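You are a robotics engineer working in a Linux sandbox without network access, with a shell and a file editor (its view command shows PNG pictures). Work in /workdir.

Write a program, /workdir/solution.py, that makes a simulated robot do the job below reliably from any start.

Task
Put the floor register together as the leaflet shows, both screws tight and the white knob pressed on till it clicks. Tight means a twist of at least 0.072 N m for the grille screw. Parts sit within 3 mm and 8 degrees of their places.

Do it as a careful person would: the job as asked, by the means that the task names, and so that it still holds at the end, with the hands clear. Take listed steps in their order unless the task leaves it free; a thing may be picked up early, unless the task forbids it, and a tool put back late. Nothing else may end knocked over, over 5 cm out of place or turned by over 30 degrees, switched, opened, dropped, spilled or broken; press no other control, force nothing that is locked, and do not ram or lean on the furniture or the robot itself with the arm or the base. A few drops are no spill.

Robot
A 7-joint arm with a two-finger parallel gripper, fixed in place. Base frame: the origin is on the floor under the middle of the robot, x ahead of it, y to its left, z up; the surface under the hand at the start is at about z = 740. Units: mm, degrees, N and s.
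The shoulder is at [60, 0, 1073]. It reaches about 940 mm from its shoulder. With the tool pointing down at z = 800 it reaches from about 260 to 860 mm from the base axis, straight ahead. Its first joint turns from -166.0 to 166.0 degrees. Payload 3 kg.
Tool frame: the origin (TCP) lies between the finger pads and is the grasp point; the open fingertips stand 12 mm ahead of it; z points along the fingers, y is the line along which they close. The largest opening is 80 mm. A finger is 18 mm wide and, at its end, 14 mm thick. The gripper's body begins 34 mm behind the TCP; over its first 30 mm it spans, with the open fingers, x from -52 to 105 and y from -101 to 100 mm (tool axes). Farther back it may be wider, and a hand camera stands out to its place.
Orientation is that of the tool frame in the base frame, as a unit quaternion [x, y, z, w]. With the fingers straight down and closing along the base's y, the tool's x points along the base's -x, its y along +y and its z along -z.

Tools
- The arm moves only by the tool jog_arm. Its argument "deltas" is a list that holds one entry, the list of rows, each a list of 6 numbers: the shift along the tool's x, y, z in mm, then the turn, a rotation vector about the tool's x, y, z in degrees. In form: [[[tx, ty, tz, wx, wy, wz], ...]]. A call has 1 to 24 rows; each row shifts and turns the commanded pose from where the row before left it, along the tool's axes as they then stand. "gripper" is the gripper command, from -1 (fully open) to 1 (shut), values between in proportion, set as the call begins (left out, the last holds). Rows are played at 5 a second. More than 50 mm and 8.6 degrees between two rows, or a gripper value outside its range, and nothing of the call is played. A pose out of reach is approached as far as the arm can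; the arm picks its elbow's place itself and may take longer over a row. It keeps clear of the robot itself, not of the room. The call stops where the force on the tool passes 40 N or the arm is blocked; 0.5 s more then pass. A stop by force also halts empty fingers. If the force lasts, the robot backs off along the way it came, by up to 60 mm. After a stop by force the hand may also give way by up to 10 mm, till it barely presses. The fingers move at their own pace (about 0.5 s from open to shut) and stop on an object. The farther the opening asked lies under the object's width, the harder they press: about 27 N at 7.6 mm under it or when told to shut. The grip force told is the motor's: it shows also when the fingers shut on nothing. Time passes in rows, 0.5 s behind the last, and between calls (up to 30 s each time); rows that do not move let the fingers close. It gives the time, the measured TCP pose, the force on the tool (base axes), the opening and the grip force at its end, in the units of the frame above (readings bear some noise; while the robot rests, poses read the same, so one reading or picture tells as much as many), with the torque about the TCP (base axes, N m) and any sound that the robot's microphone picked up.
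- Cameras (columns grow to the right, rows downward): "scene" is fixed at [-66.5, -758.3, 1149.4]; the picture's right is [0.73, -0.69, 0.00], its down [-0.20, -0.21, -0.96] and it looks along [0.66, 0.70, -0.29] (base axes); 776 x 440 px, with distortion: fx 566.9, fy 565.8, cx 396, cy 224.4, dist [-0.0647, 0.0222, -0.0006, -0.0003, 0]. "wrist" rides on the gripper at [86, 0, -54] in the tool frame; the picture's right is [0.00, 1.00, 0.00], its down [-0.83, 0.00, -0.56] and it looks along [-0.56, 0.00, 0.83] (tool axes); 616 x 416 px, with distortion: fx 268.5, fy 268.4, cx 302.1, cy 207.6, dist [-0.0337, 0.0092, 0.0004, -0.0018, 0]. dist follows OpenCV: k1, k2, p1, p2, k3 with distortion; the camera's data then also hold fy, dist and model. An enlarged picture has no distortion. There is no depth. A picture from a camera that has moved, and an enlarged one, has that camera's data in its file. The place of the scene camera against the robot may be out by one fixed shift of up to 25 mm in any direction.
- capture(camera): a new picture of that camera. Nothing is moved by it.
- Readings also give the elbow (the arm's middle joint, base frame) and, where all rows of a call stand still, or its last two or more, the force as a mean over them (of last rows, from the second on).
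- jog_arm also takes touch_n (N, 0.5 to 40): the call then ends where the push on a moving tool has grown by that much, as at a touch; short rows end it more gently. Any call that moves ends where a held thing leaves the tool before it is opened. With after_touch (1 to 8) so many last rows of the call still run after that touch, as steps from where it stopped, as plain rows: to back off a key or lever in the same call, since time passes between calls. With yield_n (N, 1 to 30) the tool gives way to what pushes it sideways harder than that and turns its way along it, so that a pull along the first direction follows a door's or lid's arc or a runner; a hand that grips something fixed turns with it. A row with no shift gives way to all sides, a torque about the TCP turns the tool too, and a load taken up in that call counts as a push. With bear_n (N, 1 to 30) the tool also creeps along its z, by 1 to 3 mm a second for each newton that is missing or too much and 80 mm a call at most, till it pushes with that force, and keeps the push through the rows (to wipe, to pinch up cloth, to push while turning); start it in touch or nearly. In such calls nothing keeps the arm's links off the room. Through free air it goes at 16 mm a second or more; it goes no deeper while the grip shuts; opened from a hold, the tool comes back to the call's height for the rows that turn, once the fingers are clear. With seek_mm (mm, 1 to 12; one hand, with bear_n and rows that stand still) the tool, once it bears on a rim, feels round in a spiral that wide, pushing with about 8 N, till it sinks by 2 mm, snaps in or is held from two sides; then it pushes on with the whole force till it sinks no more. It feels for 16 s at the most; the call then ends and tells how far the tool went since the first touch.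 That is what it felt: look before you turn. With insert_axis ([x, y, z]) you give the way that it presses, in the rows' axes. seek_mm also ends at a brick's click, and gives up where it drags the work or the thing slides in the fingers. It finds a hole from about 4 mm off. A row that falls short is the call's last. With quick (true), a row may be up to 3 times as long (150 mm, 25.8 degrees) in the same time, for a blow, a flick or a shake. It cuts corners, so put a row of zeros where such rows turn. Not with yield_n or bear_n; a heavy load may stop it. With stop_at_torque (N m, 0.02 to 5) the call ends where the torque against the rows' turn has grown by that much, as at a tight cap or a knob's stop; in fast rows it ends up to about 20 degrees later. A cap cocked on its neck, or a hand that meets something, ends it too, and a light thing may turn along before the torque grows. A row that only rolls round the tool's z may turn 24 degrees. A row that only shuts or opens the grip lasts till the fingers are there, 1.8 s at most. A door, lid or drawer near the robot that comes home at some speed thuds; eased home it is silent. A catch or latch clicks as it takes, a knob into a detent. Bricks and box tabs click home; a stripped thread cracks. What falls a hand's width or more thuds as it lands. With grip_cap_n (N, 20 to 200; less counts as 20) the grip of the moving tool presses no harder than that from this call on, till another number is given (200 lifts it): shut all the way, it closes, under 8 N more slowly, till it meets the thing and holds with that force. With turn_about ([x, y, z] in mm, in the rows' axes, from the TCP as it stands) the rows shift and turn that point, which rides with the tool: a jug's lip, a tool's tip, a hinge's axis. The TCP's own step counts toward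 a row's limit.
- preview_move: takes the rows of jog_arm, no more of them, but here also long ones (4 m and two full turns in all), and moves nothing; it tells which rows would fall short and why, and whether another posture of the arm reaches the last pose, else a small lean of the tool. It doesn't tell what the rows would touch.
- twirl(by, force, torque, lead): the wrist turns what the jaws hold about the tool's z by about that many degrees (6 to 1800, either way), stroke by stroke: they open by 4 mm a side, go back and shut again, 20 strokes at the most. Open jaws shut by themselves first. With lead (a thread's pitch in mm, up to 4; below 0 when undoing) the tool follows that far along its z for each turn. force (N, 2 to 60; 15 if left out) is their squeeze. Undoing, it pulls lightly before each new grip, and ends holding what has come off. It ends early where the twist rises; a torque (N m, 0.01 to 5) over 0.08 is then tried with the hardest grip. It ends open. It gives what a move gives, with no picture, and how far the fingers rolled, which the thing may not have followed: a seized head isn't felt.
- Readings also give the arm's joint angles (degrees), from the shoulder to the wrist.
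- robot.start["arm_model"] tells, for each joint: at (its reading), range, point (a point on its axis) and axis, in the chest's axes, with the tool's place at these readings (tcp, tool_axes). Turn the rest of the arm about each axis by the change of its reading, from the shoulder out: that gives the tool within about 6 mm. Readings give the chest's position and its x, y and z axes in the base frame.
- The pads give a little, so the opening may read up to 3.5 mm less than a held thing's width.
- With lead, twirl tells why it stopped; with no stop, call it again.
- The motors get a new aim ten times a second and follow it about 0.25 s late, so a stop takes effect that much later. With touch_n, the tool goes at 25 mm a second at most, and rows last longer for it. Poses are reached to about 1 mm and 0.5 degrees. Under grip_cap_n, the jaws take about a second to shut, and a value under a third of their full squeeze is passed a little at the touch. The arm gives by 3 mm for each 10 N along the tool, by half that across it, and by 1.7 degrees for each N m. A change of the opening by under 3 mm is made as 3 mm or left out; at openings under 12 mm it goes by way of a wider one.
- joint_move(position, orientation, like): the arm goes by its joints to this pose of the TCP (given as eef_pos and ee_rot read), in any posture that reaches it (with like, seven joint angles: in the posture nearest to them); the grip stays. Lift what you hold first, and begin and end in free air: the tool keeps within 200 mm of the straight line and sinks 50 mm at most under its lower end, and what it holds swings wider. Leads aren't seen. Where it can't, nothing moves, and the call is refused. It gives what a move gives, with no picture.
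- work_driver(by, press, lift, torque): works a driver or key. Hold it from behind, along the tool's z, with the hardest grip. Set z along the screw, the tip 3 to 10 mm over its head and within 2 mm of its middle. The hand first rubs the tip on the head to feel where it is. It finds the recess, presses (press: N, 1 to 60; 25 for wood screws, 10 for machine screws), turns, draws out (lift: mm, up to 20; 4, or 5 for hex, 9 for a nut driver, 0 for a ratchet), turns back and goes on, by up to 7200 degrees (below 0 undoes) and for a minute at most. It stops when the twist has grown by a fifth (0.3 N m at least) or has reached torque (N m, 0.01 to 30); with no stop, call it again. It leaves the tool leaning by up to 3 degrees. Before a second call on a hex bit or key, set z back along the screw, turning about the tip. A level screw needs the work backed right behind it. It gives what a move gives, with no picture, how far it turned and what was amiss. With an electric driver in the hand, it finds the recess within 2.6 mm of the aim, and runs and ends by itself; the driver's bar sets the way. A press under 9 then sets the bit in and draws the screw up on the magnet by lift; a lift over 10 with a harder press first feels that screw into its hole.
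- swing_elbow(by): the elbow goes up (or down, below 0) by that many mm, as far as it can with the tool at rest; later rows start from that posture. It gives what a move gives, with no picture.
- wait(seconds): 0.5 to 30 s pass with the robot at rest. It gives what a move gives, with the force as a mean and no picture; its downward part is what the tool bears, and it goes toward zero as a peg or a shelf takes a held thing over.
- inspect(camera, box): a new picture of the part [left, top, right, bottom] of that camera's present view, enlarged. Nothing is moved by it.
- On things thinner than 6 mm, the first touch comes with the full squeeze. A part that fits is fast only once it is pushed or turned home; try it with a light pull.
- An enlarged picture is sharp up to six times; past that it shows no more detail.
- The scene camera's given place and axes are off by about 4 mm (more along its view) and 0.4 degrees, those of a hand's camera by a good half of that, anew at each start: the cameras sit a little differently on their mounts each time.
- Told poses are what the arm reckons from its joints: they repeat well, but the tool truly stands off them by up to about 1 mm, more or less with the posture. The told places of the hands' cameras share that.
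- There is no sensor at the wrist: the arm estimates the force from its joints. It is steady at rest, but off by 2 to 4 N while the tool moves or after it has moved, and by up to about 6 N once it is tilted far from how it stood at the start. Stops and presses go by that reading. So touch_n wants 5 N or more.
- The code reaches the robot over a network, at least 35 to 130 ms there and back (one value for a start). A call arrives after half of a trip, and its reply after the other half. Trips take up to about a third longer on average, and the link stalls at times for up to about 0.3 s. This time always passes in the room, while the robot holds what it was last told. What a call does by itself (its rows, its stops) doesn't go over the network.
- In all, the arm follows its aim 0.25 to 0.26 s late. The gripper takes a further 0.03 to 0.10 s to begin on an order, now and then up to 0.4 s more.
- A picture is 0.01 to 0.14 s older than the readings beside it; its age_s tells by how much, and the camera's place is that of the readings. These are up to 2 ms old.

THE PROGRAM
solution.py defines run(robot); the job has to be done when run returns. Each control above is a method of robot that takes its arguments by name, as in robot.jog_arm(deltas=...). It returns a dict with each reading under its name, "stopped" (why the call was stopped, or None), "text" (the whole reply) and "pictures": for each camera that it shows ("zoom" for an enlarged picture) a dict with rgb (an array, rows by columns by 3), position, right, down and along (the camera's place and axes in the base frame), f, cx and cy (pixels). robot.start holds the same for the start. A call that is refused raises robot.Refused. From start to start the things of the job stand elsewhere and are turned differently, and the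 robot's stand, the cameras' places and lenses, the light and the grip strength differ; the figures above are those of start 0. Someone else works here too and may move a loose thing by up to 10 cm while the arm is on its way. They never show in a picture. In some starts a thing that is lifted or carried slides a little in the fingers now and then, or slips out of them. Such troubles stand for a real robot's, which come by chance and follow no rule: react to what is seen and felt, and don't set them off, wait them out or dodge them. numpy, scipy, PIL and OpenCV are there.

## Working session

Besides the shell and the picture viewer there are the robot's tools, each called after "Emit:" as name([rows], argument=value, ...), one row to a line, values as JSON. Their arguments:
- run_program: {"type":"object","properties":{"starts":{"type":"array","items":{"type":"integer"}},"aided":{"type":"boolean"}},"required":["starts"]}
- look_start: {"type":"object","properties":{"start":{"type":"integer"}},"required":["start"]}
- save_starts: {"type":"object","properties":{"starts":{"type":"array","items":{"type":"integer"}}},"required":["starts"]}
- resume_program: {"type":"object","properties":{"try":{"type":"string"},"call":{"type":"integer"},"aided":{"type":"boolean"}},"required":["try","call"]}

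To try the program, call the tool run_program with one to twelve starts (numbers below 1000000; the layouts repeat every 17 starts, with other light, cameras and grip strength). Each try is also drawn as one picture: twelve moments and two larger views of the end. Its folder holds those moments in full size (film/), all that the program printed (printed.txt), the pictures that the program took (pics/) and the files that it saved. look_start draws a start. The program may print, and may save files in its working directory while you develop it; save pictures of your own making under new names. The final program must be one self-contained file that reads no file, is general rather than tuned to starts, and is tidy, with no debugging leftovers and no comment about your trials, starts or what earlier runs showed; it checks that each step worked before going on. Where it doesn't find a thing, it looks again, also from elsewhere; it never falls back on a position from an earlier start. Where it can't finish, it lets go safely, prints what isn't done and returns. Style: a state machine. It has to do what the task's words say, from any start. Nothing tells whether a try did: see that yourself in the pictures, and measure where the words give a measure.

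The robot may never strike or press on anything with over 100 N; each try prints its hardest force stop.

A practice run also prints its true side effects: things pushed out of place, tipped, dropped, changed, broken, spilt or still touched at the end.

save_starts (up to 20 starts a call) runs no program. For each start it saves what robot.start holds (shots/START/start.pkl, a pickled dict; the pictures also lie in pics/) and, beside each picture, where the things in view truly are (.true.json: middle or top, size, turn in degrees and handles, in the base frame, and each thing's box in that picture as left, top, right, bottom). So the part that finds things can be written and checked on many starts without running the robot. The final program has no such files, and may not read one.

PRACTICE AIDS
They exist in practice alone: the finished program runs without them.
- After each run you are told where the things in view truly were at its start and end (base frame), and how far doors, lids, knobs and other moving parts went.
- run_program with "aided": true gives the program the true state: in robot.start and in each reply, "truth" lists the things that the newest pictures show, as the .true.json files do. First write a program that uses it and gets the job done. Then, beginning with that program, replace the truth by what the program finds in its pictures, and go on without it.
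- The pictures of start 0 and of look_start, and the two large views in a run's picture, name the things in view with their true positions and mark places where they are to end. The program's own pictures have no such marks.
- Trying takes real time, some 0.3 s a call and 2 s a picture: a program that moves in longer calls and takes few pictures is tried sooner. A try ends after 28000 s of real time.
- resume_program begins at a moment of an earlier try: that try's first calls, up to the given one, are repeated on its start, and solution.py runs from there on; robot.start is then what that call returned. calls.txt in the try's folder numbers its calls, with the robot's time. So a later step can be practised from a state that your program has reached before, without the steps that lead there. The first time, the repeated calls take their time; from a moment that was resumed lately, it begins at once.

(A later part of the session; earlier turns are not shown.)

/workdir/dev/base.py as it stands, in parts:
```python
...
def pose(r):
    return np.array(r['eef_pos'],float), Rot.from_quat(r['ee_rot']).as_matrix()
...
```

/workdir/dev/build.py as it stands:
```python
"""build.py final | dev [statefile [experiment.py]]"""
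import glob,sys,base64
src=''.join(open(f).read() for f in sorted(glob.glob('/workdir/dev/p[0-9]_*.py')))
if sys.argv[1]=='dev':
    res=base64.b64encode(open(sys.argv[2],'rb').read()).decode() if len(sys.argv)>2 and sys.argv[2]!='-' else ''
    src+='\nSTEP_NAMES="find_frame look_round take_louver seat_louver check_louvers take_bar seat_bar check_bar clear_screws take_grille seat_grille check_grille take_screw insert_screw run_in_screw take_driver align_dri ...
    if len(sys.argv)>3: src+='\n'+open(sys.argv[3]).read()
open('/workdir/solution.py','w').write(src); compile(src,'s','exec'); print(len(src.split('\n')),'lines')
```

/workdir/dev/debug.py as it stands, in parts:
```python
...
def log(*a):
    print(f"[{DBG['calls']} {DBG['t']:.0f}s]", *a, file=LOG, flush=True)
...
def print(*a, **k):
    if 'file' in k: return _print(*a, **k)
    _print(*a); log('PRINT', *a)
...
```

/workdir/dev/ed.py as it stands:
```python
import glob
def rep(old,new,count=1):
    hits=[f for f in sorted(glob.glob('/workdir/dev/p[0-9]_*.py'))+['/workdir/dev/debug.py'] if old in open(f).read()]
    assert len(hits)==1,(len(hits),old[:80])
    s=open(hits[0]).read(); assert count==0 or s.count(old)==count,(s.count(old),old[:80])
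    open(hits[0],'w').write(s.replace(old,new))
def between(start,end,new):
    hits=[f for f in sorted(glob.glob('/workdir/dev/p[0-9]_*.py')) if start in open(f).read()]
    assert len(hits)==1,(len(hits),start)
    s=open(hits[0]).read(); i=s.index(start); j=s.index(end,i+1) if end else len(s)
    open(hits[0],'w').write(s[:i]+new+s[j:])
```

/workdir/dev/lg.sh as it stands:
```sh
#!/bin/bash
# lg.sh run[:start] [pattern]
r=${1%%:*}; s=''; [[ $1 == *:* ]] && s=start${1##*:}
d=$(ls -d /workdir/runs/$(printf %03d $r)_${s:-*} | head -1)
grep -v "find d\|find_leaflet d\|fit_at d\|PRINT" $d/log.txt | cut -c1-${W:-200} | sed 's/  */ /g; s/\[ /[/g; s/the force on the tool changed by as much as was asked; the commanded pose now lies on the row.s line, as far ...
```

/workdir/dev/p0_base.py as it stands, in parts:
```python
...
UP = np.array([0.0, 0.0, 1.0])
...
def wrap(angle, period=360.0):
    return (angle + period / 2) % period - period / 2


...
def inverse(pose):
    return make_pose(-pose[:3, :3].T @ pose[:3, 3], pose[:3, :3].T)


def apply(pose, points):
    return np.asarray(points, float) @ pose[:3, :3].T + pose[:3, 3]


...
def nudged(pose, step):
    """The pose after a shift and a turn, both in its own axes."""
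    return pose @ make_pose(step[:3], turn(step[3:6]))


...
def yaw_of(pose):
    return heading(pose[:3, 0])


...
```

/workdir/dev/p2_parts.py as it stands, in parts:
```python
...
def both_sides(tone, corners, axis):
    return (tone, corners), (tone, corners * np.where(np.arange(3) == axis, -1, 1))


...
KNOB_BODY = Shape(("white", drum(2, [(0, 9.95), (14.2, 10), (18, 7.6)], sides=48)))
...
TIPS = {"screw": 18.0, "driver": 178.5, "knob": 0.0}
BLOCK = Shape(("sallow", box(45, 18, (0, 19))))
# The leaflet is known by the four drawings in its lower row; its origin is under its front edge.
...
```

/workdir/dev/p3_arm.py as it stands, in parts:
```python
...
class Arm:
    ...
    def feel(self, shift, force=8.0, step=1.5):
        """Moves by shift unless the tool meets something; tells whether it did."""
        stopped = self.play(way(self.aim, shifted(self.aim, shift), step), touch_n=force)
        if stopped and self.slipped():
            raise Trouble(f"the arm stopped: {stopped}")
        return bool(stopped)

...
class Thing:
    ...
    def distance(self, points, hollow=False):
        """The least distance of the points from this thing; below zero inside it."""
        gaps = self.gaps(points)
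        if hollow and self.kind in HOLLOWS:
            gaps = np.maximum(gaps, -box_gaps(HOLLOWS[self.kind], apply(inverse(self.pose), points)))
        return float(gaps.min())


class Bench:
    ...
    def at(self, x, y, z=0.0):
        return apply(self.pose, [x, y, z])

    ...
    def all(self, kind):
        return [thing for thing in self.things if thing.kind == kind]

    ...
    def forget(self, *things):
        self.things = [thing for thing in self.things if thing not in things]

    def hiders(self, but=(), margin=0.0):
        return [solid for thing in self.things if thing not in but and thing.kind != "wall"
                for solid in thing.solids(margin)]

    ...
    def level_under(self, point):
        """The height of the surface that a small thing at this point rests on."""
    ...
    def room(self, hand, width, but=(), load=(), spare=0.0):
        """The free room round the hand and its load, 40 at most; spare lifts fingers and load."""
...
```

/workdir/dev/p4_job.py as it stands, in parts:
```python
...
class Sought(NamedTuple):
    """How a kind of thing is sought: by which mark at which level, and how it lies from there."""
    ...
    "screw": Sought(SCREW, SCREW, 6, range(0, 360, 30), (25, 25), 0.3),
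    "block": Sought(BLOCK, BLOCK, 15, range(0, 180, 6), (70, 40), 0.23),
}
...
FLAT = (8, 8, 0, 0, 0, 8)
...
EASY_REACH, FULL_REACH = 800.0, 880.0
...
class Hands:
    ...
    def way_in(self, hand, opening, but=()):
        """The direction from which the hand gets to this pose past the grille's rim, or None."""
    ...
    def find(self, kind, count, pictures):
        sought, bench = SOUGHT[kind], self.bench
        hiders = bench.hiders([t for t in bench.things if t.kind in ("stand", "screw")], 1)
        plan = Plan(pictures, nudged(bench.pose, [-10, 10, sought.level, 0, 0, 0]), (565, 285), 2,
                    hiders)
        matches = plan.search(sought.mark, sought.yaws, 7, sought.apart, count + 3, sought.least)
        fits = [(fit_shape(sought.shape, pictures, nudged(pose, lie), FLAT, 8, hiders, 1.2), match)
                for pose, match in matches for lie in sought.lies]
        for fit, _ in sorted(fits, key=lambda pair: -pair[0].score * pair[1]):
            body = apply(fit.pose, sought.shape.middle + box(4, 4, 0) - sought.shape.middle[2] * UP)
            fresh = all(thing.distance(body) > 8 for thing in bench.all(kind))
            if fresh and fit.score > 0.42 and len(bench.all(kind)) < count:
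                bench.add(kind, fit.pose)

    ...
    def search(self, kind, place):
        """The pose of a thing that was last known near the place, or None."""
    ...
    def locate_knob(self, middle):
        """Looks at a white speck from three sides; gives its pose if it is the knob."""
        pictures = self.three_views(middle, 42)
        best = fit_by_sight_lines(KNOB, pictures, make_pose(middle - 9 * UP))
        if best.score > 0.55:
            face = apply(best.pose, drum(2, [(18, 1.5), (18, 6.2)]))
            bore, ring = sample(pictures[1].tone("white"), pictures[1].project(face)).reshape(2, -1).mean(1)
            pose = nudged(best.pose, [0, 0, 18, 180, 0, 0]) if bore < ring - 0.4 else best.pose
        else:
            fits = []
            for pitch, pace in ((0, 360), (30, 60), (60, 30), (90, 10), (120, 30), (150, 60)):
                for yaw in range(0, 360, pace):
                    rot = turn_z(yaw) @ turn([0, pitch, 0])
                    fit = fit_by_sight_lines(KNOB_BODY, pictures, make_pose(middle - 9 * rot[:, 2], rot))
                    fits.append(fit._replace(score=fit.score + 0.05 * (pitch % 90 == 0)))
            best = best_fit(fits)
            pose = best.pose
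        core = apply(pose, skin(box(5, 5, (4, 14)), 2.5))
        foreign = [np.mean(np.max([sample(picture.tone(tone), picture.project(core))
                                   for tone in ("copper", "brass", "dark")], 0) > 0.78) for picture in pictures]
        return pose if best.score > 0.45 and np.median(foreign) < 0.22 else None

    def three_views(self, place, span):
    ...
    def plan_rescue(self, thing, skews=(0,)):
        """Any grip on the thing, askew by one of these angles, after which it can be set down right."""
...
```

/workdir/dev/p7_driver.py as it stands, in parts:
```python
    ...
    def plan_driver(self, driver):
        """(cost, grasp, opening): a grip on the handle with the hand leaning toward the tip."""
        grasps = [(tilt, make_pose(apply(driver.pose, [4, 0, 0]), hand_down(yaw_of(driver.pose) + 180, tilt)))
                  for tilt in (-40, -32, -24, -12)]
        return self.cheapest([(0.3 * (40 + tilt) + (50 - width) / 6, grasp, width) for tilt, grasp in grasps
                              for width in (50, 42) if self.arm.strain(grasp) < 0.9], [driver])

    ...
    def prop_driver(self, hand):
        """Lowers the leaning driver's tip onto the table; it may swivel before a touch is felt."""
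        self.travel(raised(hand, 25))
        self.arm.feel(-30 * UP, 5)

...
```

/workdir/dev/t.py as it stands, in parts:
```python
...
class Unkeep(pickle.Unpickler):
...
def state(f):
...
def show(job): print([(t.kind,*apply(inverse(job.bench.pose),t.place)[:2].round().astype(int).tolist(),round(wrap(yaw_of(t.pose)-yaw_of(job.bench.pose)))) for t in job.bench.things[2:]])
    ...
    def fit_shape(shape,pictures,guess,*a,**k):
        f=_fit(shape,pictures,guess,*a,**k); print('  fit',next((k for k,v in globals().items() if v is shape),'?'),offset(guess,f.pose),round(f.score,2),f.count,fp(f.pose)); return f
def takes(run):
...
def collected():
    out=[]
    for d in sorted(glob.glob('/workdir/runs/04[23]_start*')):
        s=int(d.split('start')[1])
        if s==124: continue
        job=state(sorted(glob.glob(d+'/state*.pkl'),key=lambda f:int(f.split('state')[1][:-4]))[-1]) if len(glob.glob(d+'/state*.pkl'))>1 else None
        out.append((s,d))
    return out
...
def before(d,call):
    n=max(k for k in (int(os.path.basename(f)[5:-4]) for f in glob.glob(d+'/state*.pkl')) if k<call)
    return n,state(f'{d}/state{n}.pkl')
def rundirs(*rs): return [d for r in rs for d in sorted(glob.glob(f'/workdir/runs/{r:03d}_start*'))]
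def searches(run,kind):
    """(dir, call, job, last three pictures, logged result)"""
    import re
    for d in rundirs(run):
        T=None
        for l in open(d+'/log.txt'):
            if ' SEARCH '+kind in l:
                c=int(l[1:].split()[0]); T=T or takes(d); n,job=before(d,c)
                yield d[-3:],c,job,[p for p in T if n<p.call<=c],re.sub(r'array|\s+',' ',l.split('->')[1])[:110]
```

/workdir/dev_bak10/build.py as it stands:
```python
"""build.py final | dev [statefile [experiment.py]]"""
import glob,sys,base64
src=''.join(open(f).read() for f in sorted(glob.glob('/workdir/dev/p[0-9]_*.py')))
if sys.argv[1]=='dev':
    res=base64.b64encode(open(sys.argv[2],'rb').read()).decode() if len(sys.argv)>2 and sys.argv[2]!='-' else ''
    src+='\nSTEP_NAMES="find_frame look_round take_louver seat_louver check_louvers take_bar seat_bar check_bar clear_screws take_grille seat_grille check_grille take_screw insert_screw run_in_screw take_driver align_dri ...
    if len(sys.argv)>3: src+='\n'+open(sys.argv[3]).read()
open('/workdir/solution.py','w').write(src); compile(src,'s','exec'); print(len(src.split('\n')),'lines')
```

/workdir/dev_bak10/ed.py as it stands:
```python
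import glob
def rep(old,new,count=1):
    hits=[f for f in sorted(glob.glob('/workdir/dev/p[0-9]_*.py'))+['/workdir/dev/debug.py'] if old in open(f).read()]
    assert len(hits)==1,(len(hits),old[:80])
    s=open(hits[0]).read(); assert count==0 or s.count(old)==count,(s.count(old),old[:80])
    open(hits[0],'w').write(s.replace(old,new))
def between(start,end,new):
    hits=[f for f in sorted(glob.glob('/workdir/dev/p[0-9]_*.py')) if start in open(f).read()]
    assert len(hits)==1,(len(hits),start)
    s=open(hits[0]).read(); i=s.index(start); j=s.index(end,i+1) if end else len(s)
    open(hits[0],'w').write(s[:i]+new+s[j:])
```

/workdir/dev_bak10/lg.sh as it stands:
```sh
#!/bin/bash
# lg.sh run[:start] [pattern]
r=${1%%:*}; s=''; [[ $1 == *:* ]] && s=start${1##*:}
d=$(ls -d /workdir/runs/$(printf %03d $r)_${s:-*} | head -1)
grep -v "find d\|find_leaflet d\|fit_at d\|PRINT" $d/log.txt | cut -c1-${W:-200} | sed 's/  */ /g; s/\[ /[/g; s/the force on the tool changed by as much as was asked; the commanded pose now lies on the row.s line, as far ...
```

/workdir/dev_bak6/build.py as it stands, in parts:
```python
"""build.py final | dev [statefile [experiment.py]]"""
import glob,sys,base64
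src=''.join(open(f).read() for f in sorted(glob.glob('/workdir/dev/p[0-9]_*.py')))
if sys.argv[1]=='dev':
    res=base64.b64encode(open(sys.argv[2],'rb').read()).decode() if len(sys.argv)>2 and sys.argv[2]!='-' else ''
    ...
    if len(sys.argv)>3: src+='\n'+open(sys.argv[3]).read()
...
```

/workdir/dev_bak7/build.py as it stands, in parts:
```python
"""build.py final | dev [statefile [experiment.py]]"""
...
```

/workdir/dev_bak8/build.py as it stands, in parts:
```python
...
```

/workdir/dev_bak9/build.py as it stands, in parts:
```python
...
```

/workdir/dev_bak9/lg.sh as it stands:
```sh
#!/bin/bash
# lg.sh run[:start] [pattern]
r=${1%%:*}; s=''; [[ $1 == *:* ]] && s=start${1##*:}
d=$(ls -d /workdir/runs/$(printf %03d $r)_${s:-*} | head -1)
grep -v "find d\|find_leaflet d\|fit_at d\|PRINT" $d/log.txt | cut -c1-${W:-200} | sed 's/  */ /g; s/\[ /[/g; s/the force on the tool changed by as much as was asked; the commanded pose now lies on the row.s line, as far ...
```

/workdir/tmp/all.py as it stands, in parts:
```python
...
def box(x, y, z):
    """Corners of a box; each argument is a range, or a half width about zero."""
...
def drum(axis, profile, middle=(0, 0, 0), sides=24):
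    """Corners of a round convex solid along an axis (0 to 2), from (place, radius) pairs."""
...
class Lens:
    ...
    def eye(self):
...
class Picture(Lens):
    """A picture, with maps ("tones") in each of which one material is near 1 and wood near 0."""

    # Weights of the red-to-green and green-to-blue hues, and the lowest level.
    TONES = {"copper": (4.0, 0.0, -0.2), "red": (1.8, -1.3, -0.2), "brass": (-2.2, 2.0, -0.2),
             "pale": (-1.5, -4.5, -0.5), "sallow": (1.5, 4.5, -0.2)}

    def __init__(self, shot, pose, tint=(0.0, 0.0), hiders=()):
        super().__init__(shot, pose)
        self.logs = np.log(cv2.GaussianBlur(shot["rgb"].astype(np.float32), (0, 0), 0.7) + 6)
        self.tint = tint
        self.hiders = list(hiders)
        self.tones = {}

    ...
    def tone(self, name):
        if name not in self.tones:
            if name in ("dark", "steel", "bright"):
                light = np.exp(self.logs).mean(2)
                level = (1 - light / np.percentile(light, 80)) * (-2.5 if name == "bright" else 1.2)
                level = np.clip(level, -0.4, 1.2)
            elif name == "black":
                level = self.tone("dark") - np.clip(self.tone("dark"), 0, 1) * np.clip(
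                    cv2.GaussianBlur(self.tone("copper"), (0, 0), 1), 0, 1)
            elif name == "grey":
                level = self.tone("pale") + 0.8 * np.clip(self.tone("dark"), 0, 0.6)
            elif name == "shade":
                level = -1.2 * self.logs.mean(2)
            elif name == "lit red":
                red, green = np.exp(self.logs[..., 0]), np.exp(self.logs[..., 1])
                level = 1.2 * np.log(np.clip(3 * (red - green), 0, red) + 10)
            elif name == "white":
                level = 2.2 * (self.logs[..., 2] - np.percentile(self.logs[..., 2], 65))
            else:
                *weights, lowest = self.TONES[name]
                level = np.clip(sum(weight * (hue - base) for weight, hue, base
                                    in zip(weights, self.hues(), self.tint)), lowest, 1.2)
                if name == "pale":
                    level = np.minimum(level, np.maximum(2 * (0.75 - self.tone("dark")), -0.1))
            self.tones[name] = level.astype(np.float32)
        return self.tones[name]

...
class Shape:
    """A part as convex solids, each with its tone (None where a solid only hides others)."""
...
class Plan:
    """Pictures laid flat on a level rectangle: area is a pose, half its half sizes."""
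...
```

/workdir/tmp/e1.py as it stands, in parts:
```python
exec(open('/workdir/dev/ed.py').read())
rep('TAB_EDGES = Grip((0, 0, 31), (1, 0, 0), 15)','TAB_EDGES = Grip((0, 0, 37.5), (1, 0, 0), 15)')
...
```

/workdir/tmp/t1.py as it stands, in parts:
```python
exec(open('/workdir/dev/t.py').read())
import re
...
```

```bash
cd /workdir && python3 - <<'E'
exec(open('/workdir/dev/ed.py').read())
rep('self.arm.feel(-30 * UP, 5)','self.arm.feel(-33 * UP, 5)')
E
cat > tmp/b.py <<'E'
exec(open('/workdir/dev/t.py').read())
H=Shape(*both_sides("dark", drum(2, [(18, 2.8), (18.1, 2.8)], (24, 0, 0)), 0))
S=Shape(*both_sides("speck", drum(2, [(18, 2.8), (18.1, 2.8)], (24, 0, 0)), 0))
from multiprocessing import Pool
def one(d):
    L=[l for l in open(d+'/log.txt') if 'SURVEY' in l]
    c=int(L[0][1:].split()[0]); n=min(k for k in (int(os.path.basename(f)[5:-4]) for f in glob.glob(d+'/state*.pkl')) if k>=c)
    job=state(f'{d}/state{n}.pkl'); P=[p for p in takes(d) if p.call<=c][-3:]
    bench=job.bench; bench.forget(*bench.all('block')); hid=bench.hiders([t for t in bench.things if t.kind in('stand','screw')],1)
    plan=Plan(P,nudged(bench.pose,[-10,10,17,0,0,0]),(565,285),2,hid)
    m=plan.search(BLOCK,range(0,180,6),7,(70,40),6,0.1)
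    r=[]
    for p,v in m:
        f=fit_shape(H,P,p,FLAT,8,hid,1.2); r.append((apply(inverse(bench.pose),f.pose[:3,3])[:2].round().tolist(),round(wrap(yaw_of(f.pose)-yaw_of(bench.pose),180)),round(v,2),round(f.score,2),f.count))
    ok=[x for x in r if abs(x[0][0]-290)<12 and abs(x[0][1]+55)<12]; no=[x for x in r if x not in ok]
    return (d[-12:],ok[:1],'rank',r.index(ok[0]) if ok else None,'| other',sorted(no,key=lambda x:-x[2]*x[3])[:1])
with Pool(6) as p:
    for r in p.map(one,rundirs(46,48,60)): print(*r)
E
nproc; time python3 tmp/b.py
```

```text
2
046_start148 [([290.0, -54.0], 0, 0.41, 1.0, 16)] rank 0 | other [([399.0, 6.0], -1, 0.2, 0.31, 16)]
046_start149 [([290.0, -55.0], 0, 0.4, 1.0, 16)] rank 0 | other [([291.0, 26.0], 1, 0.19, 0.44, 16)]
046_start150 [([291.0, -54.0], 0, 0.36, 1.0, 16)] rank 0 | other [([424.0, 85.0], 0, 0.19, 0.75, 16)]
046_start151 [([290.0, -54.0], 0, 0.4, 1.0, 16)] rank 0 | other [([316.0, 14.0], 0, 0.19, 0.56, 16)]
046_start152 [([290.0, -54.0], 1, 0.36, 1.0, 16)] rank 0 | other [([420.0, 16.0], 0, 0.19, 0.25, 16)]
046_start153 [([290.0, -55.0], 0, 0.39, 1.0, 16)] rank 0 | other [([456.0, 119.0], 15, 0.22, 0.44, 16)]
046_start154 [([290.0, -55.0], 0, 0.41, 1.0, 16)] rank 0 | other [([302.0, -1.0], -2, 0.18, 0.25, 16)]
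046_start155 [([290.0, -55.0], 0, 0.38, 1.0, 16)] rank 0 | other [([275.0, 11.0], -5, 0.16, 0.38, 16)]
046_start156 [([290.0, -55.0], 0, 0.4, 1.0, 16)] rank 0 | other [([287.0, 129.0], 2, 0.24, 0.44, 16)]
046_start157 [([290.0, -55.0], 0, 0.36, 1.0, 16)] rank 0 | other [([273.0, 58.0], -10, 0.19, 0.56, 16)]
046_start159 [([291.0, -55.0], 0, 0.43, 1.0, 16)] rank 0 | other [([419.0, 2.0], 0, 0.21, 0.31, 16)]
046_start160 [([290.0, -55.0], 0, 0.39, 1.0, 16)] rank 0 | other [([401.0, 28.0], 5, 0.18, 0.69, 16)]
048_start161 [([290.0, -55.0], 0, 0.42, 1.0, 16)] rank 0 | other [([432.0, -7.0], -12, 0.17, 0.62, 16)]
048_start162 [([291.0, -55.0], 0, 0.38, 1.0, 16)] rank 0 | other [([283.0, 91.0], 10, 0.23, 0.38, 16)]
048_start163 [([291.0, -54.0], 0, 0.38, 1.0, 16)] rank 0 | other [([457.0, 56.0], 6, 0.16, 0.12, 16)]
048_start164 [([290.0, -56.0], 0, 0.34, 0.94, 16)] rank 0 | other [([478.0, 9.0], 12, 0.19, 0.17, 12)]
048_start165 [([290.0, -54.0], 0, 0.41, 1.0, 16)] rank 0 | other [([399.0, 5.0], 1, 0.19, 0.25, 16)]
048_start166 [([291.0, -54.0], 0, 0.39, 1.0, 16)] rank 0 | other [([434.0, 40.0], 8, 0.23, 0.56, 16)]
048_start167 [([291.0, -55.0], 0, 0.33, 1.0, 16)] rank 0 | other [([429.0, 84.0], 2, 0.15, 0.44, 16)]
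048_start168 [([290.0, -55.0], 0, 0.43, 1.0, 16)] rank 0 | other [([319.0, 14.0], -3, 0.19, 0.5, 16)]
048_start169 [([291.0, -54.0], 1, 0.36, 0.94, 16)] rank 0 | other [([428.0, 15.0], 0, 0.19, 0.31, 16)]
048_start170 [([290.0, -54.0], 0, 0.4, 1.0, 16)] rank 0 | other [([456.0, 121.0], 16, 0.22, 0.44, 16)]
048_start171 [([291.0, -55.0], 0, 0.39, 1.0, 16)] rank 0 | other [([447.0, -4.0], 0, 0.19, 0.44, 16)]
048_start172 [([290.0, -54.0], 0, 0.37, 1.0, 16)] rank 0 | other [([284.0, 10.0], -6, 0.18, 0.44, 16)]
060_start209 [([291.0, -54.0], 0, 0.36, 1.0, 16)] rank 0 | other [([419.0, 9.0], -1, 0.17, 0.5, 16)]
060_start210 [([291.0, -55.0], 0, 0.39, 1.0, 16)] rank 0 | other [([418.0, 3.0], 1, 0.24, 0.69, 16)]
060_start211 [] rank None | other [([401.0, 29.0], 2, 0.19, 0.31, 16)]
060_start212 [([290.0, -54.0], 0, 0.37, 1.0, 16)] rank 0 | other [([433.0, -5.0], -14, 0.2, 0.5, 16)]
060_start213 [([290.0, -55.0], 0, 0.37, 1.0, 16)] rank 0 | other [([419.0, 126.0], 19, 0.22, 0.25, 16)]
060_start214 [([290.0, -55.0], 0, 0.37, 1.0, 16)] rank 0 | other [([464.0, 10.0], 12, 0.16, 0.17, 12)]
060_start215 [([291.0, -55.0], 0, 0.36, 1.0, 16)] rank 0 | other [([480.0, 10.0], 11, 0.17, 0.17, 12)]
060_start216 [([290.0, -55.0], 0, 0.38, 1.0, 16)] rank 0 | other [([396.0, 6.0], 1, 0.19, 0.25, 16)]
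060_start217 [([291.0, -55.0], 0, 0.41, 1.0, 16)] rank 0 | other [([433.0, 39.0], 7, 0.22, 0.44, 16)]
060_start218 [([290.0, -55.0], 0, 0.37, 1.0, 16)] rank 0 | other [([417.0, 85.0], 0, 0.17, 0.44, 16)]
060_start219 [([290.0, -54.0], 0, 0.35, 1.0, 16)] rank 0 | other [([463.0, 16.0], 2, 0.17, 0.25, 12)]
060_start220 [([291.0, -55.0], 0, 0.41, 1.0, 16)] rank 0 | other [([278.0, 18.0], -2, 0.18, 0.44, 16)]
real	0m54.798s
user	1m31.295s
sys	0m9.075s
```

```bash
cd /workdir && cat > tmp/b.py <<'E'
exec(open('/workdir/dev/t.py').read())
H=Shape(*both_sides("dark", drum(2, [(18, 2.8), (18.1, 2.8)], (24, 0, 0)), 0))
S=Shape(*both_sides("speck", drum(2, [(18, 2.8), (18.1, 2.8)], (24, 0, 0)), 0))
from multiprocessing import Pool
def one(d):
    L=[l for l in open(d+'/log.txt') if 'SURVEY' in l]
    c=int(L[0][1:].split()[0]); n=min(k for k in (int(os.path.basename(f)[5:-4]) for f in glob.glob(d+'/state*.pkl')) if k>=c)
    job=state(f'{d}/state{n}.pkl'); P=[p for p in takes(d) if p.call<=c][-3:]
    for p in P:
        dk=p.tone('dark'); p.tones['speck']=dk-np.max([cv2.morphologyEx(dk,cv2.MORPH_OPEN,k) for k in (np.ones((1,9),np.uint8),np.ones((9,1),np.uint8),np.eye(7,dtype=np.uint8),np.eye(7,dtype=np.uint8)[::-1].copy())],0)
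    bench=job.bench; bench.forget(*bench.all('block')); hid=bench.hiders([t for t in bench.things if t.kind in('stand','screw')],1)
    plan=Plan(P,nudged(bench.pose,[-10,10,18,0,0,0]),(565,285),2,hid)
    m=plan.search(S,range(0,180,4),7,(40,25),4,0.02)
    r=[]
    for p,v in m:
        f=fit_shape(H,P,p,FLAT,8,hid,1.2); r.append((apply(inverse(bench.pose),f.pose[:3,3])[:2].round().tolist(),round(wrap(yaw_of(f.pose)-yaw_of(bench.pose),180)),round(v,2),round(f.score,2),f.count))
    ok=[x for x in r if abs(x[0][0]-290)<12 and abs(x[0][1]+55)<12]; no=[x for x in r if x not in ok]
    return (d[-12:],ok[:1],'rank',r.index(ok[0]) if ok else None,'| other',sorted(no,key=lambda x:-x[2]*x[3])[:1])
with Pool(2) as p:
    for r in p.map(one,rundirs(48,60)): print(*r)
E
time python3 tmp/b.py
```

```text
048_start161 [([290.0, -55.0], 0, 0.43, 1.0, 16)] rank 0 | other [([250.0, -37.0], -48, 0.24, 0.5, 16)]
048_start162 [([291.0, -55.0], 0, 0.36, 1.0, 16)] rank 0 | other [([331.0, -37.0], 48, 0.18, 0.5, 16)]
048_start163 [([291.0, -54.0], 0, 0.33, 1.0, 16)] rank 0 | other [([271.0, -31.0], 80, 0.19, 0.79, 14)]
048_start164 [([290.0, -56.0], 0, 0.29, 0.94, 16)] rank 0 | other [([272.0, -32.0], 76, 0.15, 0.9, 10)]
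048_start165 [([290.0, -54.0], 0, 0.29, 1.0, 16)] rank 0 | other [([270.0, -31.0], 80, 0.15, 0.5, 16)]
048_start166 [([291.0, -54.0], 0, 0.43, 1.0, 16)] rank 0 | other [([271.0, -31.0], 80, 0.23, 0.5, 16)]
048_start167 [([291.0, -55.0], 0, 0.36, 1.0, 16)] rank 0 | other [([251.0, -73.0], 49, 0.19, 0.5, 16)]
048_start168 [([290.0, -55.0], 0, 0.41, 1.0, 16)] rank 0 | other [([250.0, -37.0], -48, 0.22, 0.5, 16)]
048_start169 [([291.0, -54.0], 1, 0.42, 0.94, 16)] rank 0 | other [([251.0, -37.0], -48, 0.22, 0.44, 16)]
048_start170 [([290.0, -54.0], 0, 0.3, 1.0, 16)] rank 0 | other [([262.0, -31.0], -79, 0.17, 0.5, 16)]
048_start171 [([291.0, -55.0], 0, 0.35, 1.0, 16)] rank 0 | other [([319.0, -31.0], 80, 0.18, 0.5, 16)]
048_start172 [([290.0, -54.0], 0, 0.33, 1.0, 16)] rank 0 | other [([261.0, -31.0], -79, 0.21, 0.5, 16)]
060_start209 [([291.0, -54.0], 0, 0.43, 1.0, 16)] rank 0 | other [([319.0, -30.0], 80, 0.22, 0.5, 16)]
060_start210 [([291.0, -55.0], 0, 0.44, 1.0, 16)] rank 0 | other [([271.0, -78.0], -80, 0.24, 0.67, 12)]
060_start211 [([290.0, -54.0], 0, 0.28, 1.0, 16)] rank 0 | other [([262.0, -78.0], 80, 0.14, 0.57, 14)]
060_start212 [([290.0, -54.0], 0, 0.37, 1.0, 16)] rank 0 | other [([271.0, -77.0], -79, 0.2, 0.5, 16)]
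060_start213 [([290.0, -55.0], 0, 0.31, 1.0, 16)] rank 0 | other [([262.0, -31.0], -80, 0.17, 0.5, 16)]
060_start214 [([290.0, -55.0], 0, 0.3, 1.0, 16)] rank 0 | other [([269.0, -31.0], 84, 0.18, 0.92, 12)]
060_start215 [([291.0, -55.0], 0, 0.4, 1.0, 16)] rank 0 | other [([251.0, -73.0], 48, 0.21, 0.5, 16)]
060_start216 [([290.0, -55.0], 0, 0.36, 1.0, 16)] rank 0 | other [([250.0, -37.0], -47, 0.19, 0.5, 16)]
060_start217 [([291.0, -55.0], 0, 0.36, 1.0, 16)] rank 0 | other [([271.0, -31.0], 80, 0.19, 0.5, 16)]
060_start218 [([290.0, -55.0], 0, 0.41, 1.0, 16)] rank 0 | other [([250.0, -73.0], 48, 0.21, 0.5, 16)]
060_start219 [([290.0, -54.0], 0, 0.28, 1.0, 16)] rank 0 | other [([270.0, -31.0], 80, 0.16, 0.5, 16)]
060_start220 [([291.0, -55.0], 0, 0.4, 1.0, 16)] rank 0 | other [([271.0, -79.0], -80, 0.22, 0.5, 16)]
real	0m33.677s
user	0m54.467s
sys	0m2.981s
```

```bash
cd /workdir && python3 - <<'E'
exec(open('/workdir/dev/ed.py').read())
rep('BLOCK = Shape(("sallow", box(45, 18, (0, 19))))','''# The wooden block is known by its two holes.
BLOCK = Shape(*both_sides("dot", drum(2, [(18, 2.8), (18.1, 2.8)], (24, 0, 0)), 0))''')
rep('Sought(BLOCK, BLOCK, 15, range(0, 180, 6), (70, 40), 0.23)','Sought(BLOCK, BLOCK, 18, range(0, 180, 4), (60, 60), 0.22)')
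rep('''"pale": (-1.5, -4.5, -0.5), "sallow": (1.5, 4.5, -0.2)}''','''"pale": (-1.5, -4.5, -0.5)}''')
rep('''            elif name == "shade":''','''            elif name == "dot":
                lines = [np.ones((1, 9)), np.ones((9, 1)), np.eye(7), np.eye(7)[::-1]]
                level = np.min([cv2.morphologyEx(self.tone("dark"), cv2.MORPH_TOPHAT, line.astype(np.uint8))
                                for line in lines], 0)
            elif name == "shade":''')
rep('''            fresh = all(thing.distance(body) > 8 for thing in bench.all(kind))
            if fresh and fit.score > 0.42 and len(bench.all(kind)) < count:''','''            fresh = all(thing.distance(body) > 8 for thing in bench.all(kind))
            near = np.linalg.norm(fit.pose[:2, 3]) < FULL_REACH
            if fresh and near and fit.score > 0.42 and len(bench.all(kind)) < count:''')
rep('''        return pose if best.score > 0.45 and np.median(foreign) < 0.22 else None
''','''        afloat = (apply(pose, KNOB_BODY.corners)[:, 2].min() > self.bench.level_under(core.mean(0)) + 4.5
                  and np.linalg.norm((pose[:3, 3] - self.bench.at(0, 0))[:2]) > 15)
        return pose if best.score > 0.45 and np.median(foreign) < 0.22 and not afloat else None
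''')
rep('''(50 - width) / 6, grasp, width) for tilt, grasp in grasps
                              for width in (50, 42)''','''abs(width - 46) / 6, grasp, width) for tilt, grasp in grasps
                              for width in (46, 41)''')
E
grep -n '"bright"\|"steel"' dev/p*.py | cut -c1-120
cat > tmp/b.py <<'E'
exec(open('/workdir/dev/t.py').read())
from multiprocessing import Pool
def one(d):
    L=[l for l in open(d+'/log.txt') if 'SURVEY' in l]
    c=int(L[0][1:].split()[0]); n=min(k for k in (int(os.path.basename(f)[5:-4]) for f in glob.glob(d+'/state*.pkl')) if k>=c)
    job=state(f'{d}/state{n}.pkl'); P=[p for p in takes(d) if p.call<=c][-3:]
    bench=job.bench; bench.forget(*bench.all('block')); job.find('block',1,P)
    return d[-3:],[(*apply(inverse(bench.pose),t.place)[:2].round().tolist(),round(wrap(yaw_of(t.pose)-yaw_of(bench.pose),180))) for t in bench.all('block')]
with Pool(2) as p: print(*p.map(one,rundirs(46,48,60)))
E
python3 tmp/b.py; grep -h "locate_knob\[\|locate_knob" runs/0[456]*/log.txt | grep -v "fit#" | grep -v None | sed 's/array//g; s/  */ /g' | cut -c1-150 | awk '{print}' | head -50
```

```text
dev/p1_vision.py:104:            if name in ("dark", "steel", "bright"):
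dev/p1_vision.py:106:                level = (1 - light / np.percentile(light, 80)) * (-2.5 if name == "bright" else 1.2
dev/p2_parts.py:46:               ("steel", drum(0, [(76, 2.7), (173.5, 2.7), (178.5, 0.8)])))
('148', [(290.0, -54.0, 0)]) ('149', [(290.0, -55.0, 0)]) ('150', [(291.0, -54.0, 0)]) ('151', [(290.0, -54.0, 0)]) ('152', [(290.0, -54.0, 1)]) ('153', [(290.0, -55.0, 0)]) ('154', [(290.0, -55.0, 0)]) ('155', [(290.0, -55.0, 0)]) ('156', [(290.0, -55.0, 0)]) ('157', [(290.0, -55.0, 0)]) ('159', [(291.0, -55.0, 0)]) ('160', [(290.0, -55.0, 0)]) ('161', [(290.0, -55.0, 0)]) ('162', [(291.0, -55.0, 0)]) ('163', [(291.0, -54.0, 0)]) ('164', [(290.0, -55.0, 0)]) ('165', [(290.0, -54.0, 0)]) ('166', [(291.0, -54.0, 0)]) ('167', [(291.0, -55.0, 0)]) ('168', [(290.0, -55.0, 0)]) ('169', [(291.0, -54.0, 1)]) ('170', [(290.0, -54.0, 0)]) ('171', [(291.0, -55.0, 0)]) ('172', [(290.0, -54.0, 0)]) ('209', [(291.0, -54.0, 0)]) ('210', [(291.0, -55.0, 0)]) ('211', [(290.0, -54.0, 0)]) ('212', [(290.0, -54.0, 0)]) ('213', [(290.0, -55.0, 0)]) ('214', [(291.0, -55.0, 0)]) ('215', [(291.0, -55.0, 0)]) ('216', [(290.0, -55.0, 0)]) ('217', [(291.0, -55.0, 0)]) ('218', [(290.0, -55.0, 0)]) ('219', [(290.0, -54.0, 0)]) ('220', [(291.0, -55.0, 0)])
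[603 1341s] locate_knob [155. 90.12 9.5 ] -> (([155.35, 91.94, -1.67]), ([0., 0., 1.]))
[630 1388s] locate_knob [ 258.68 -150.74 9.5 ] -> (([ 258.59, -154.15, -1.65]), ([0., 0., 1.]))
[514 1206s] locate_knob [233.3 -46.74 9.5 ] -> (([234.55, -45.49, -2.94]), ([0., 0., 1.]))
[652 1512s] locate_knob [260.58 -89.06 9.5 ] -> (([260.25, -88.32, 17.98]), ([ 0., 0., -1.]))
[681 1575s] locate_knob [ 376.82 -134.25 9.5 ] -> (([ 376.35, -133.54, 18.08]), ([ 0., 0., -1.]))
[709 1632s] locate_knob [ 377.47 -132.8 9.5 ] -> (([ 380.09, -128.96, 0.7 ]), ([ 0. , -0.5 , 0.87]))
[734 1680s] locate_knob [ 385.86 -120.8 9.5 ] -> (([ 392.75, -113.46, 9.5 ]), ([-0.64, -0.77, 0. ]))
[760 1727s] locate_knob [ 387.21 -117.08 9.5 ] -> (([ 388.83, -116.97, -1.35]), ([0., 0., 1.]))
[1100 2284s] locate_knob [250.36 63.99 9.5 ] -> (([249.51, 65.93, 18.27]), ([ 0., 0., -1.]))
[1127 2342s] locate_knob [257.48 110.7 9.5 ] -> (([263.72, 120.99, 14.2 ]), ([-0.43, -0.75, -0.5 ]))
[1154 2394s] locate_knob [265.32 103. 9.5 ] -> (([274.49, 104.27, 9.51]), ([-1., -0., 0.]))
[1180 2446s] locate_knob [432.02 103.63 9.5 ] -> (([434.99, 108.78, -1.5 ]), ([0., 0., 1.]))
[885 1894s] locate_knob [205.8 -37.92 9.5 ] -> (([206.97, -36.26, -2.5 ]), ([0., 0., 1.]))
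[913 1946s] locate_knob [274.07 10.2 9.5 ] -> (([277.54, 22.46, 9.15]), ([-0.09, -1. , 0. ]))
[939 1997s] locate_knob [278.29 15.06 9.5 ] -> (([280.01, 16.89, -1.38]), ([0., 0., 1.]))
[965 2037s] locate_knob [249.55 -20.74 9.5 ] -> (([250.51, -19.02, -1.35]), ([0., 0., 1.]))
[985 2075s] locate_knob [249.43 -20.23 9.5 ] -> (([250.6 , -19.33, -1.28]), ([0., 0., 1.]))
[1006 2117s] locate_knob [249.66 -20.8 9.5 ] -> (([250.48, -19.17, -1.31]), ([0., 0., 1.]))
[1027 2157s] locate_knob [249.64 -19.99 9.5 ] -> (([250.5 , -19.07, -1.36]), ([0., 0., 1.]))
[1044 2186s] locate_knob [250.08 -20.18 9.5 ] -> (([250.54, -19.06, -1.26]), ([0., 0., 1.]))
[1061 2217s] locate_knob [248.79 -20.23 9.5 ] -> (([250.47, -19.19, -1.6 ]), ([0., 0., 1.]))
[646 1479s] locate_knob [196.88 -97.38 9.5 ] -> (([196.46, -95.45, -1.83]), ([0., 0., 1.]))
[672 1525s] locate_knob [ 165.49 -126.68 9.5 ] -> (([ 164.91, -125.24, -1.07]), ([0., 0., 1.]))
[618 1523s] locate_knob [ 0.26 -29.59 70.5 ] -> (([ -1.86, -21.69, 76.66]), ([ 0., -1., 0.]))
[680 1635s] locate_knob [ 0.03 -29.57 70.5 ] -> (([ -2.16, -21.93, 79.17]), ([ 0., -1., 0.]))
[815 1882s] locate_knob [471.32 -20.79 9.5 ] -> (([476.01, -21.43, -1.51]), ([0., 0., 1.]))
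[843 1937s] locate_knob [439.98 -80.97 9.5 ] -> (([440.94, -80.62, -1.12]), ([0., 0., 1.]))
[617 1537s] locate_knob [173.58 104.34 9.5 ] -> (([174.22, 103.83, -0.7 ]), ([0., 0., 1.]))
[646 1586s] locate_knob [175.41 -70.95 9.5 ] -> (([171.86, -65.14, -0.38]), ([0., 0., 1.]))
[663 1620s] locate_knob [171.29 -69.09 9.5 ] -> (([171.76, -65.12, -0.32]), ([0., 0., 1.]))
[678 1653s] locate_knob [171.29 -69.16 9.5 ] -> (([171.86, -65.09, -0.61]), ([0., 0., 1.]))
[692 1678s] locate_knob [171.43 -69.07 9.5 ] -> (([171.8 , -64.95, -0.81]), ([0., 0., 1.]))
[706 1702s] locate_knob [171.29 -68.99 9.5 ] -> (([171.7 , -65.13, -0.53]), ([0., 0., 1.]))
[723 1738s] locate_knob [171.16 -69.12 9.5 ] -> (([171.82, -64.98, -0.56]), ([0., 0., 1.]))
[737 1765s] locate_knob [171.35 -68.98 9.5 ] -> (([171.93, -64.96, -0.3 ]), ([0., 0., 1.]))
[751 1792s] locate_knob [171.42 -68.98 9.5 ] -> (([171.97, -64.86, -0.63]), ([0., 0., 1.]))
[765 1818s] locate_knob [171.46 -68.97 9.5 ] -> (([171.98, -65.05, 0.03]), ([0., 0., 1.]))
[779 1845s] locate_knob [171.52 -68.18 9.5 ] -> (([172.38, -64.84, -0.44]), ([0., 0., 1.]))
[793 1870s] locate_knob [171.02 -68.83 9.5 ] -> (([172.02, -64.73, -0.52]), ([0., 0., 1.]))
[807 1898s] locate_knob [171.49 -68.75 9.5 ] -> (([172.1 , -64.87, 0. ]), ([0., 0., 1.]))
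[821 1926s] locate_knob [171.62 -68.87 9.5 ] -> (([171.92, -64.83, -0.48]), ([0., 0., 1.]))
[610 1346s] locate_knob [351.12 201.23 9.5 ] -> (([350.14, 210.07, -1.38]), ([0., 0., 1.]))
[630 1380s] locate_knob [350.38 201.57 9.5 ] -> (([350.52, 209.85, -1.19]), ([0., 0., 1.]))
[650 1415s] locate_knob [350.76 202.29 9.5 ] -> (([350.26, 209.86, -1.4 ]), ([0., 0., 1.]))
[678 1473s] locate_knob [437.76 96.69 9.5 ] -> (([439.69, 100.12, -1.21]), ([0., 0., 1.]))
[475 1173s] locate_knob [154.6 90.12 9.5 ] -> (([155.36, 91.76, -2.21]), ([0., 0., 1.]))
[502 1227s] locate_knob [381.64 96.73 9.5 ] -> (([384.63, 100.44, -1.77]), ([0., 0., 1.]))
```

```bash
cd /workdir && python3 - <<'E'
exec(open('/workdir/dev/ed.py').read())
rep('''            if name in ("dark", "steel", "bright"):
                light = np.exp(self.logs).mean(2)
                level = (1 - light / np.percentile(light, 80)) * (-2.5 if name == "bright" else 1.2)
                level = np.clip(level, -0.4, 1.2)
''','''            if name in ("dark", "steel"):
                light = np.exp(self.logs).mean(2)
                level = np.clip(1.2 * (1 - light / np.percentile(light, 80)), -0.4, 1.2)
''')
E
W=150 dev/lg.sh 60:212 "STEP\|TROUBLE" | awk -F'[][ ]' '$2>600 && $2<690'; ls runs/060_start212/state6*; W=150 dev/lg.sh 60:211 "STEP\|TROUBLE" | awk -F'[][ ]' '$2>740 && $2<870'
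cat > tmp/c.py <<'E'
exec(open('/workdir/dev/t.py').read())
n,job=before('/workdir/runs/060_start212',648); print(n); show(job)
B=inverse(job.bench.pose); th=job.stray; print(apply(B,th.place))
t=time.time(); p=job.plan_rescue(th); print(time.time()-t)
if p:
    print(p[0],apply(B,p[1][:3,3]),(B@p[1])[:3,2],(B@p[1])[:3,1],p[2],p[4],'lane',B[:3,:3]@job.way_in(p[1],p[2]), job.bench.room(p[1],p[2],spare=3))
E
python3 tmp/c.py
```

```text
[603 1516s] STEP take_knob
[603 1516s] TROUBLE take_knob the knob does not stand handy
[605 1520s] STEP find_stray
[617 1537s] STEP take_stray
[625 1552s] STEP lay_stray
[626 1556s] TROUBLE lay_stray the arm stopped: stopped in row 9: the held thing left the tool; the commanded pose is now the measured one
[628 1560s] STEP find_stray
[646 1586s] STEP take_stray
[649 1595s] TROUBLE take_stray something is in the way of the knob
[651 1599s] STEP find_stray
[663 1620s] STEP take_stray
[664 1628s] TROUBLE take_stray the arm stopped: stopped in row 17: the force on the tool passed its limit at 55 N (the readings are from after the sto
[666 1632s] STEP find_stray
[678 1653s] STEP take_stray
[678 1653s] TROUBLE take_stray no room for the hand
[680 1660s] STEP find_stray
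runs/060_start212/state603.pkl
runs/060_start212/state605.pkl
runs/060_start212/state617.pkl
runs/060_start212/state62.pkl
runs/060_start212/state625.pkl
runs/060_start212/state628.pkl
runs/060_start212/state646.pkl
runs/060_start212/state651.pkl
runs/060_start212/state663.pkl
runs/060_start212/state666.pkl
runs/060_start212/state678.pkl
runs/060_start212/state680.pkl
runs/060_start212/state692.pkl
runs/060_start212/state694.pkl
[743 1550s] STEP take_driver
[750 1566s] TROUBLE take_driver something is in the way of the driver
[752 1570s] STEP find_stray
[770 1600s] STEP take_driver
[777 1616s] TROUBLE take_driver something is in the way of the driver
[779 1620s] STEP find_stray
[797 1650s] STEP take_stray
[802 1659s] TROUBLE take_stray something is in the way of the driver
[804 1663s] STEP find_stray
[823 1695s] STEP take_stray
[831 1710s] STEP lay_stray
[838 1728s] STEP find_stray
[860 1751s] STEP take_driver
[864 1755s] TROUBLE take_driver the arm did not reach its pose
646
[('leaflet', 4, 168, 0), ('block', 291, -53, 0), ('fitted louver', 126, 0, 0), ('fitted louver', 84, 0, 0), ('fitted louver', 42, 0, 0), ('fitted louver', 0, 0, 0), ('fitted louver', -126, 0, 0), ('fitted louver', -84, 0, 0), ('fitted louver', -42, 0, 0), ('stand', 366, 36, 164), ('tie bar', 0, 0, 0), ('grille', 0, 1, 0), ('head', 163, 1, 90), ('head', -163, 1, 90), ('driver', 240, -207, -13)]
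[171.86 -65.14   0.  ]
3.4667129516601562
13.280546694867345 [175.37 -67.17  19.19] [-0.64  0.37 -0.67] [0.5  0.87 0.  ] 35.5 Grip(point=(0, 0, 8), across=(0, 1, 0), width=19.5, cost=0.0) lane [ 0.64 -0.37  0.67] 7.533916326899303
```

```bash
cd /workdir && python3 dev/build.py dev runs/060_start212/state646.pkl
```

```text
2904 lines
```

Emit:
resume_program(try="060_start212", call=646)

```text
start 212: the program ran to its end; ended at 1697 s after 67 calls; force stops 0; side effects: none; picture: runs/066_start212/film.png
truly, at the start (base frame, mm): louver middle [548.0, 293.0, 750.0], turned 54.0 degrees; louver middle [385.0, 370.0, 750.0], turned -33.0 degrees; louver middle [377.0, 496.0, 750.0], turned 133.0 degrees; louver middle [485.0, 469.0, 750.0], turned -9.0 degrees; louver middle [711.0, 315.0, 750.0], turned 154.0 degrees; louver middle [678.0, 449.0, 750.0], turned 168.0 degrees; louver middle [652.0, 140.0, 750.0], turned 7.0 degrees; tie bar middle [582.0, -366.0, 772.0], turned -106.0 degrees; floor grille middle [374.0, 5.0, 745.0], turned -91.0 degrees; grille screw middle [668.0, -65.0, 743.0], turned -93.0 degrees; grille screw middle [395.0, -217.0, 743.0], turned -64.0 degrees; slide knob middle [649.0, -174.0, 749.0], turned 54.0 degrees
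truly, at the end (base frame, mm): louver middle [544.0, -84.0, 762.0], turned -90.0 degrees; louver middle [545.0, 84.0, 762.0], turned -90.0 degrees; louver middle [544.0, -42.0, 762.0], turned -90.0 degrees; louver middle [545.0, 126.0, 762.0], turned -90.0 degrees; louver middle [544.0, -126.0, 762.0], turned -90.0 degrees; louver middle [545.0, 42.0, 762.0], turned -90.0 degrees; louver middle [545.0, 0.0, 762.0], turned -90.0 degrees; tie bar middle [545.0, 0.0, 786.0], turned -90.0 degrees; floor grille middle [545.0, -1.0, 795.0], turned -90.0 degrees; grille screw middle [544.0, -163.0, 795.0], turned 121.0 degrees; grille screw middle [545.0, 163.0, 795.0], turned 41.0 degrees; slide knob middle [545.0, 0.0, 812.0], turned -163.0 degrees; register frame middle [545.0, 0.0, 768.0], turned -90.0 degrees; leaflet middle [809.0, -5.0, 873.0], turned -90.0 degrees; screw block middle [490.0, -290.0, 749.0], turned -90.0 degrees; cross screwdriver middle [320.0, -315.0, 755.0], turned -103.0 degrees
undone []
calls 713 pics 6 sim 1697s real 112s cpu 8s
```

```bash
cd /workdir && W=170 dev/lg.sh 66 "STEP\|TROUBLE\|travel" | head -30; python3 dev/build.py dev
```

```text
[646 0s] STEP take_stray
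[657 1609s] STEP lay_stray
[664 1622s] STEP find_stray
[680 1642s] STEP take_knob
[689 1657s] STEP set_knob_on
[703 1679s] STEP press_knob
[711 1692s] STEP finish
2904 lines
```

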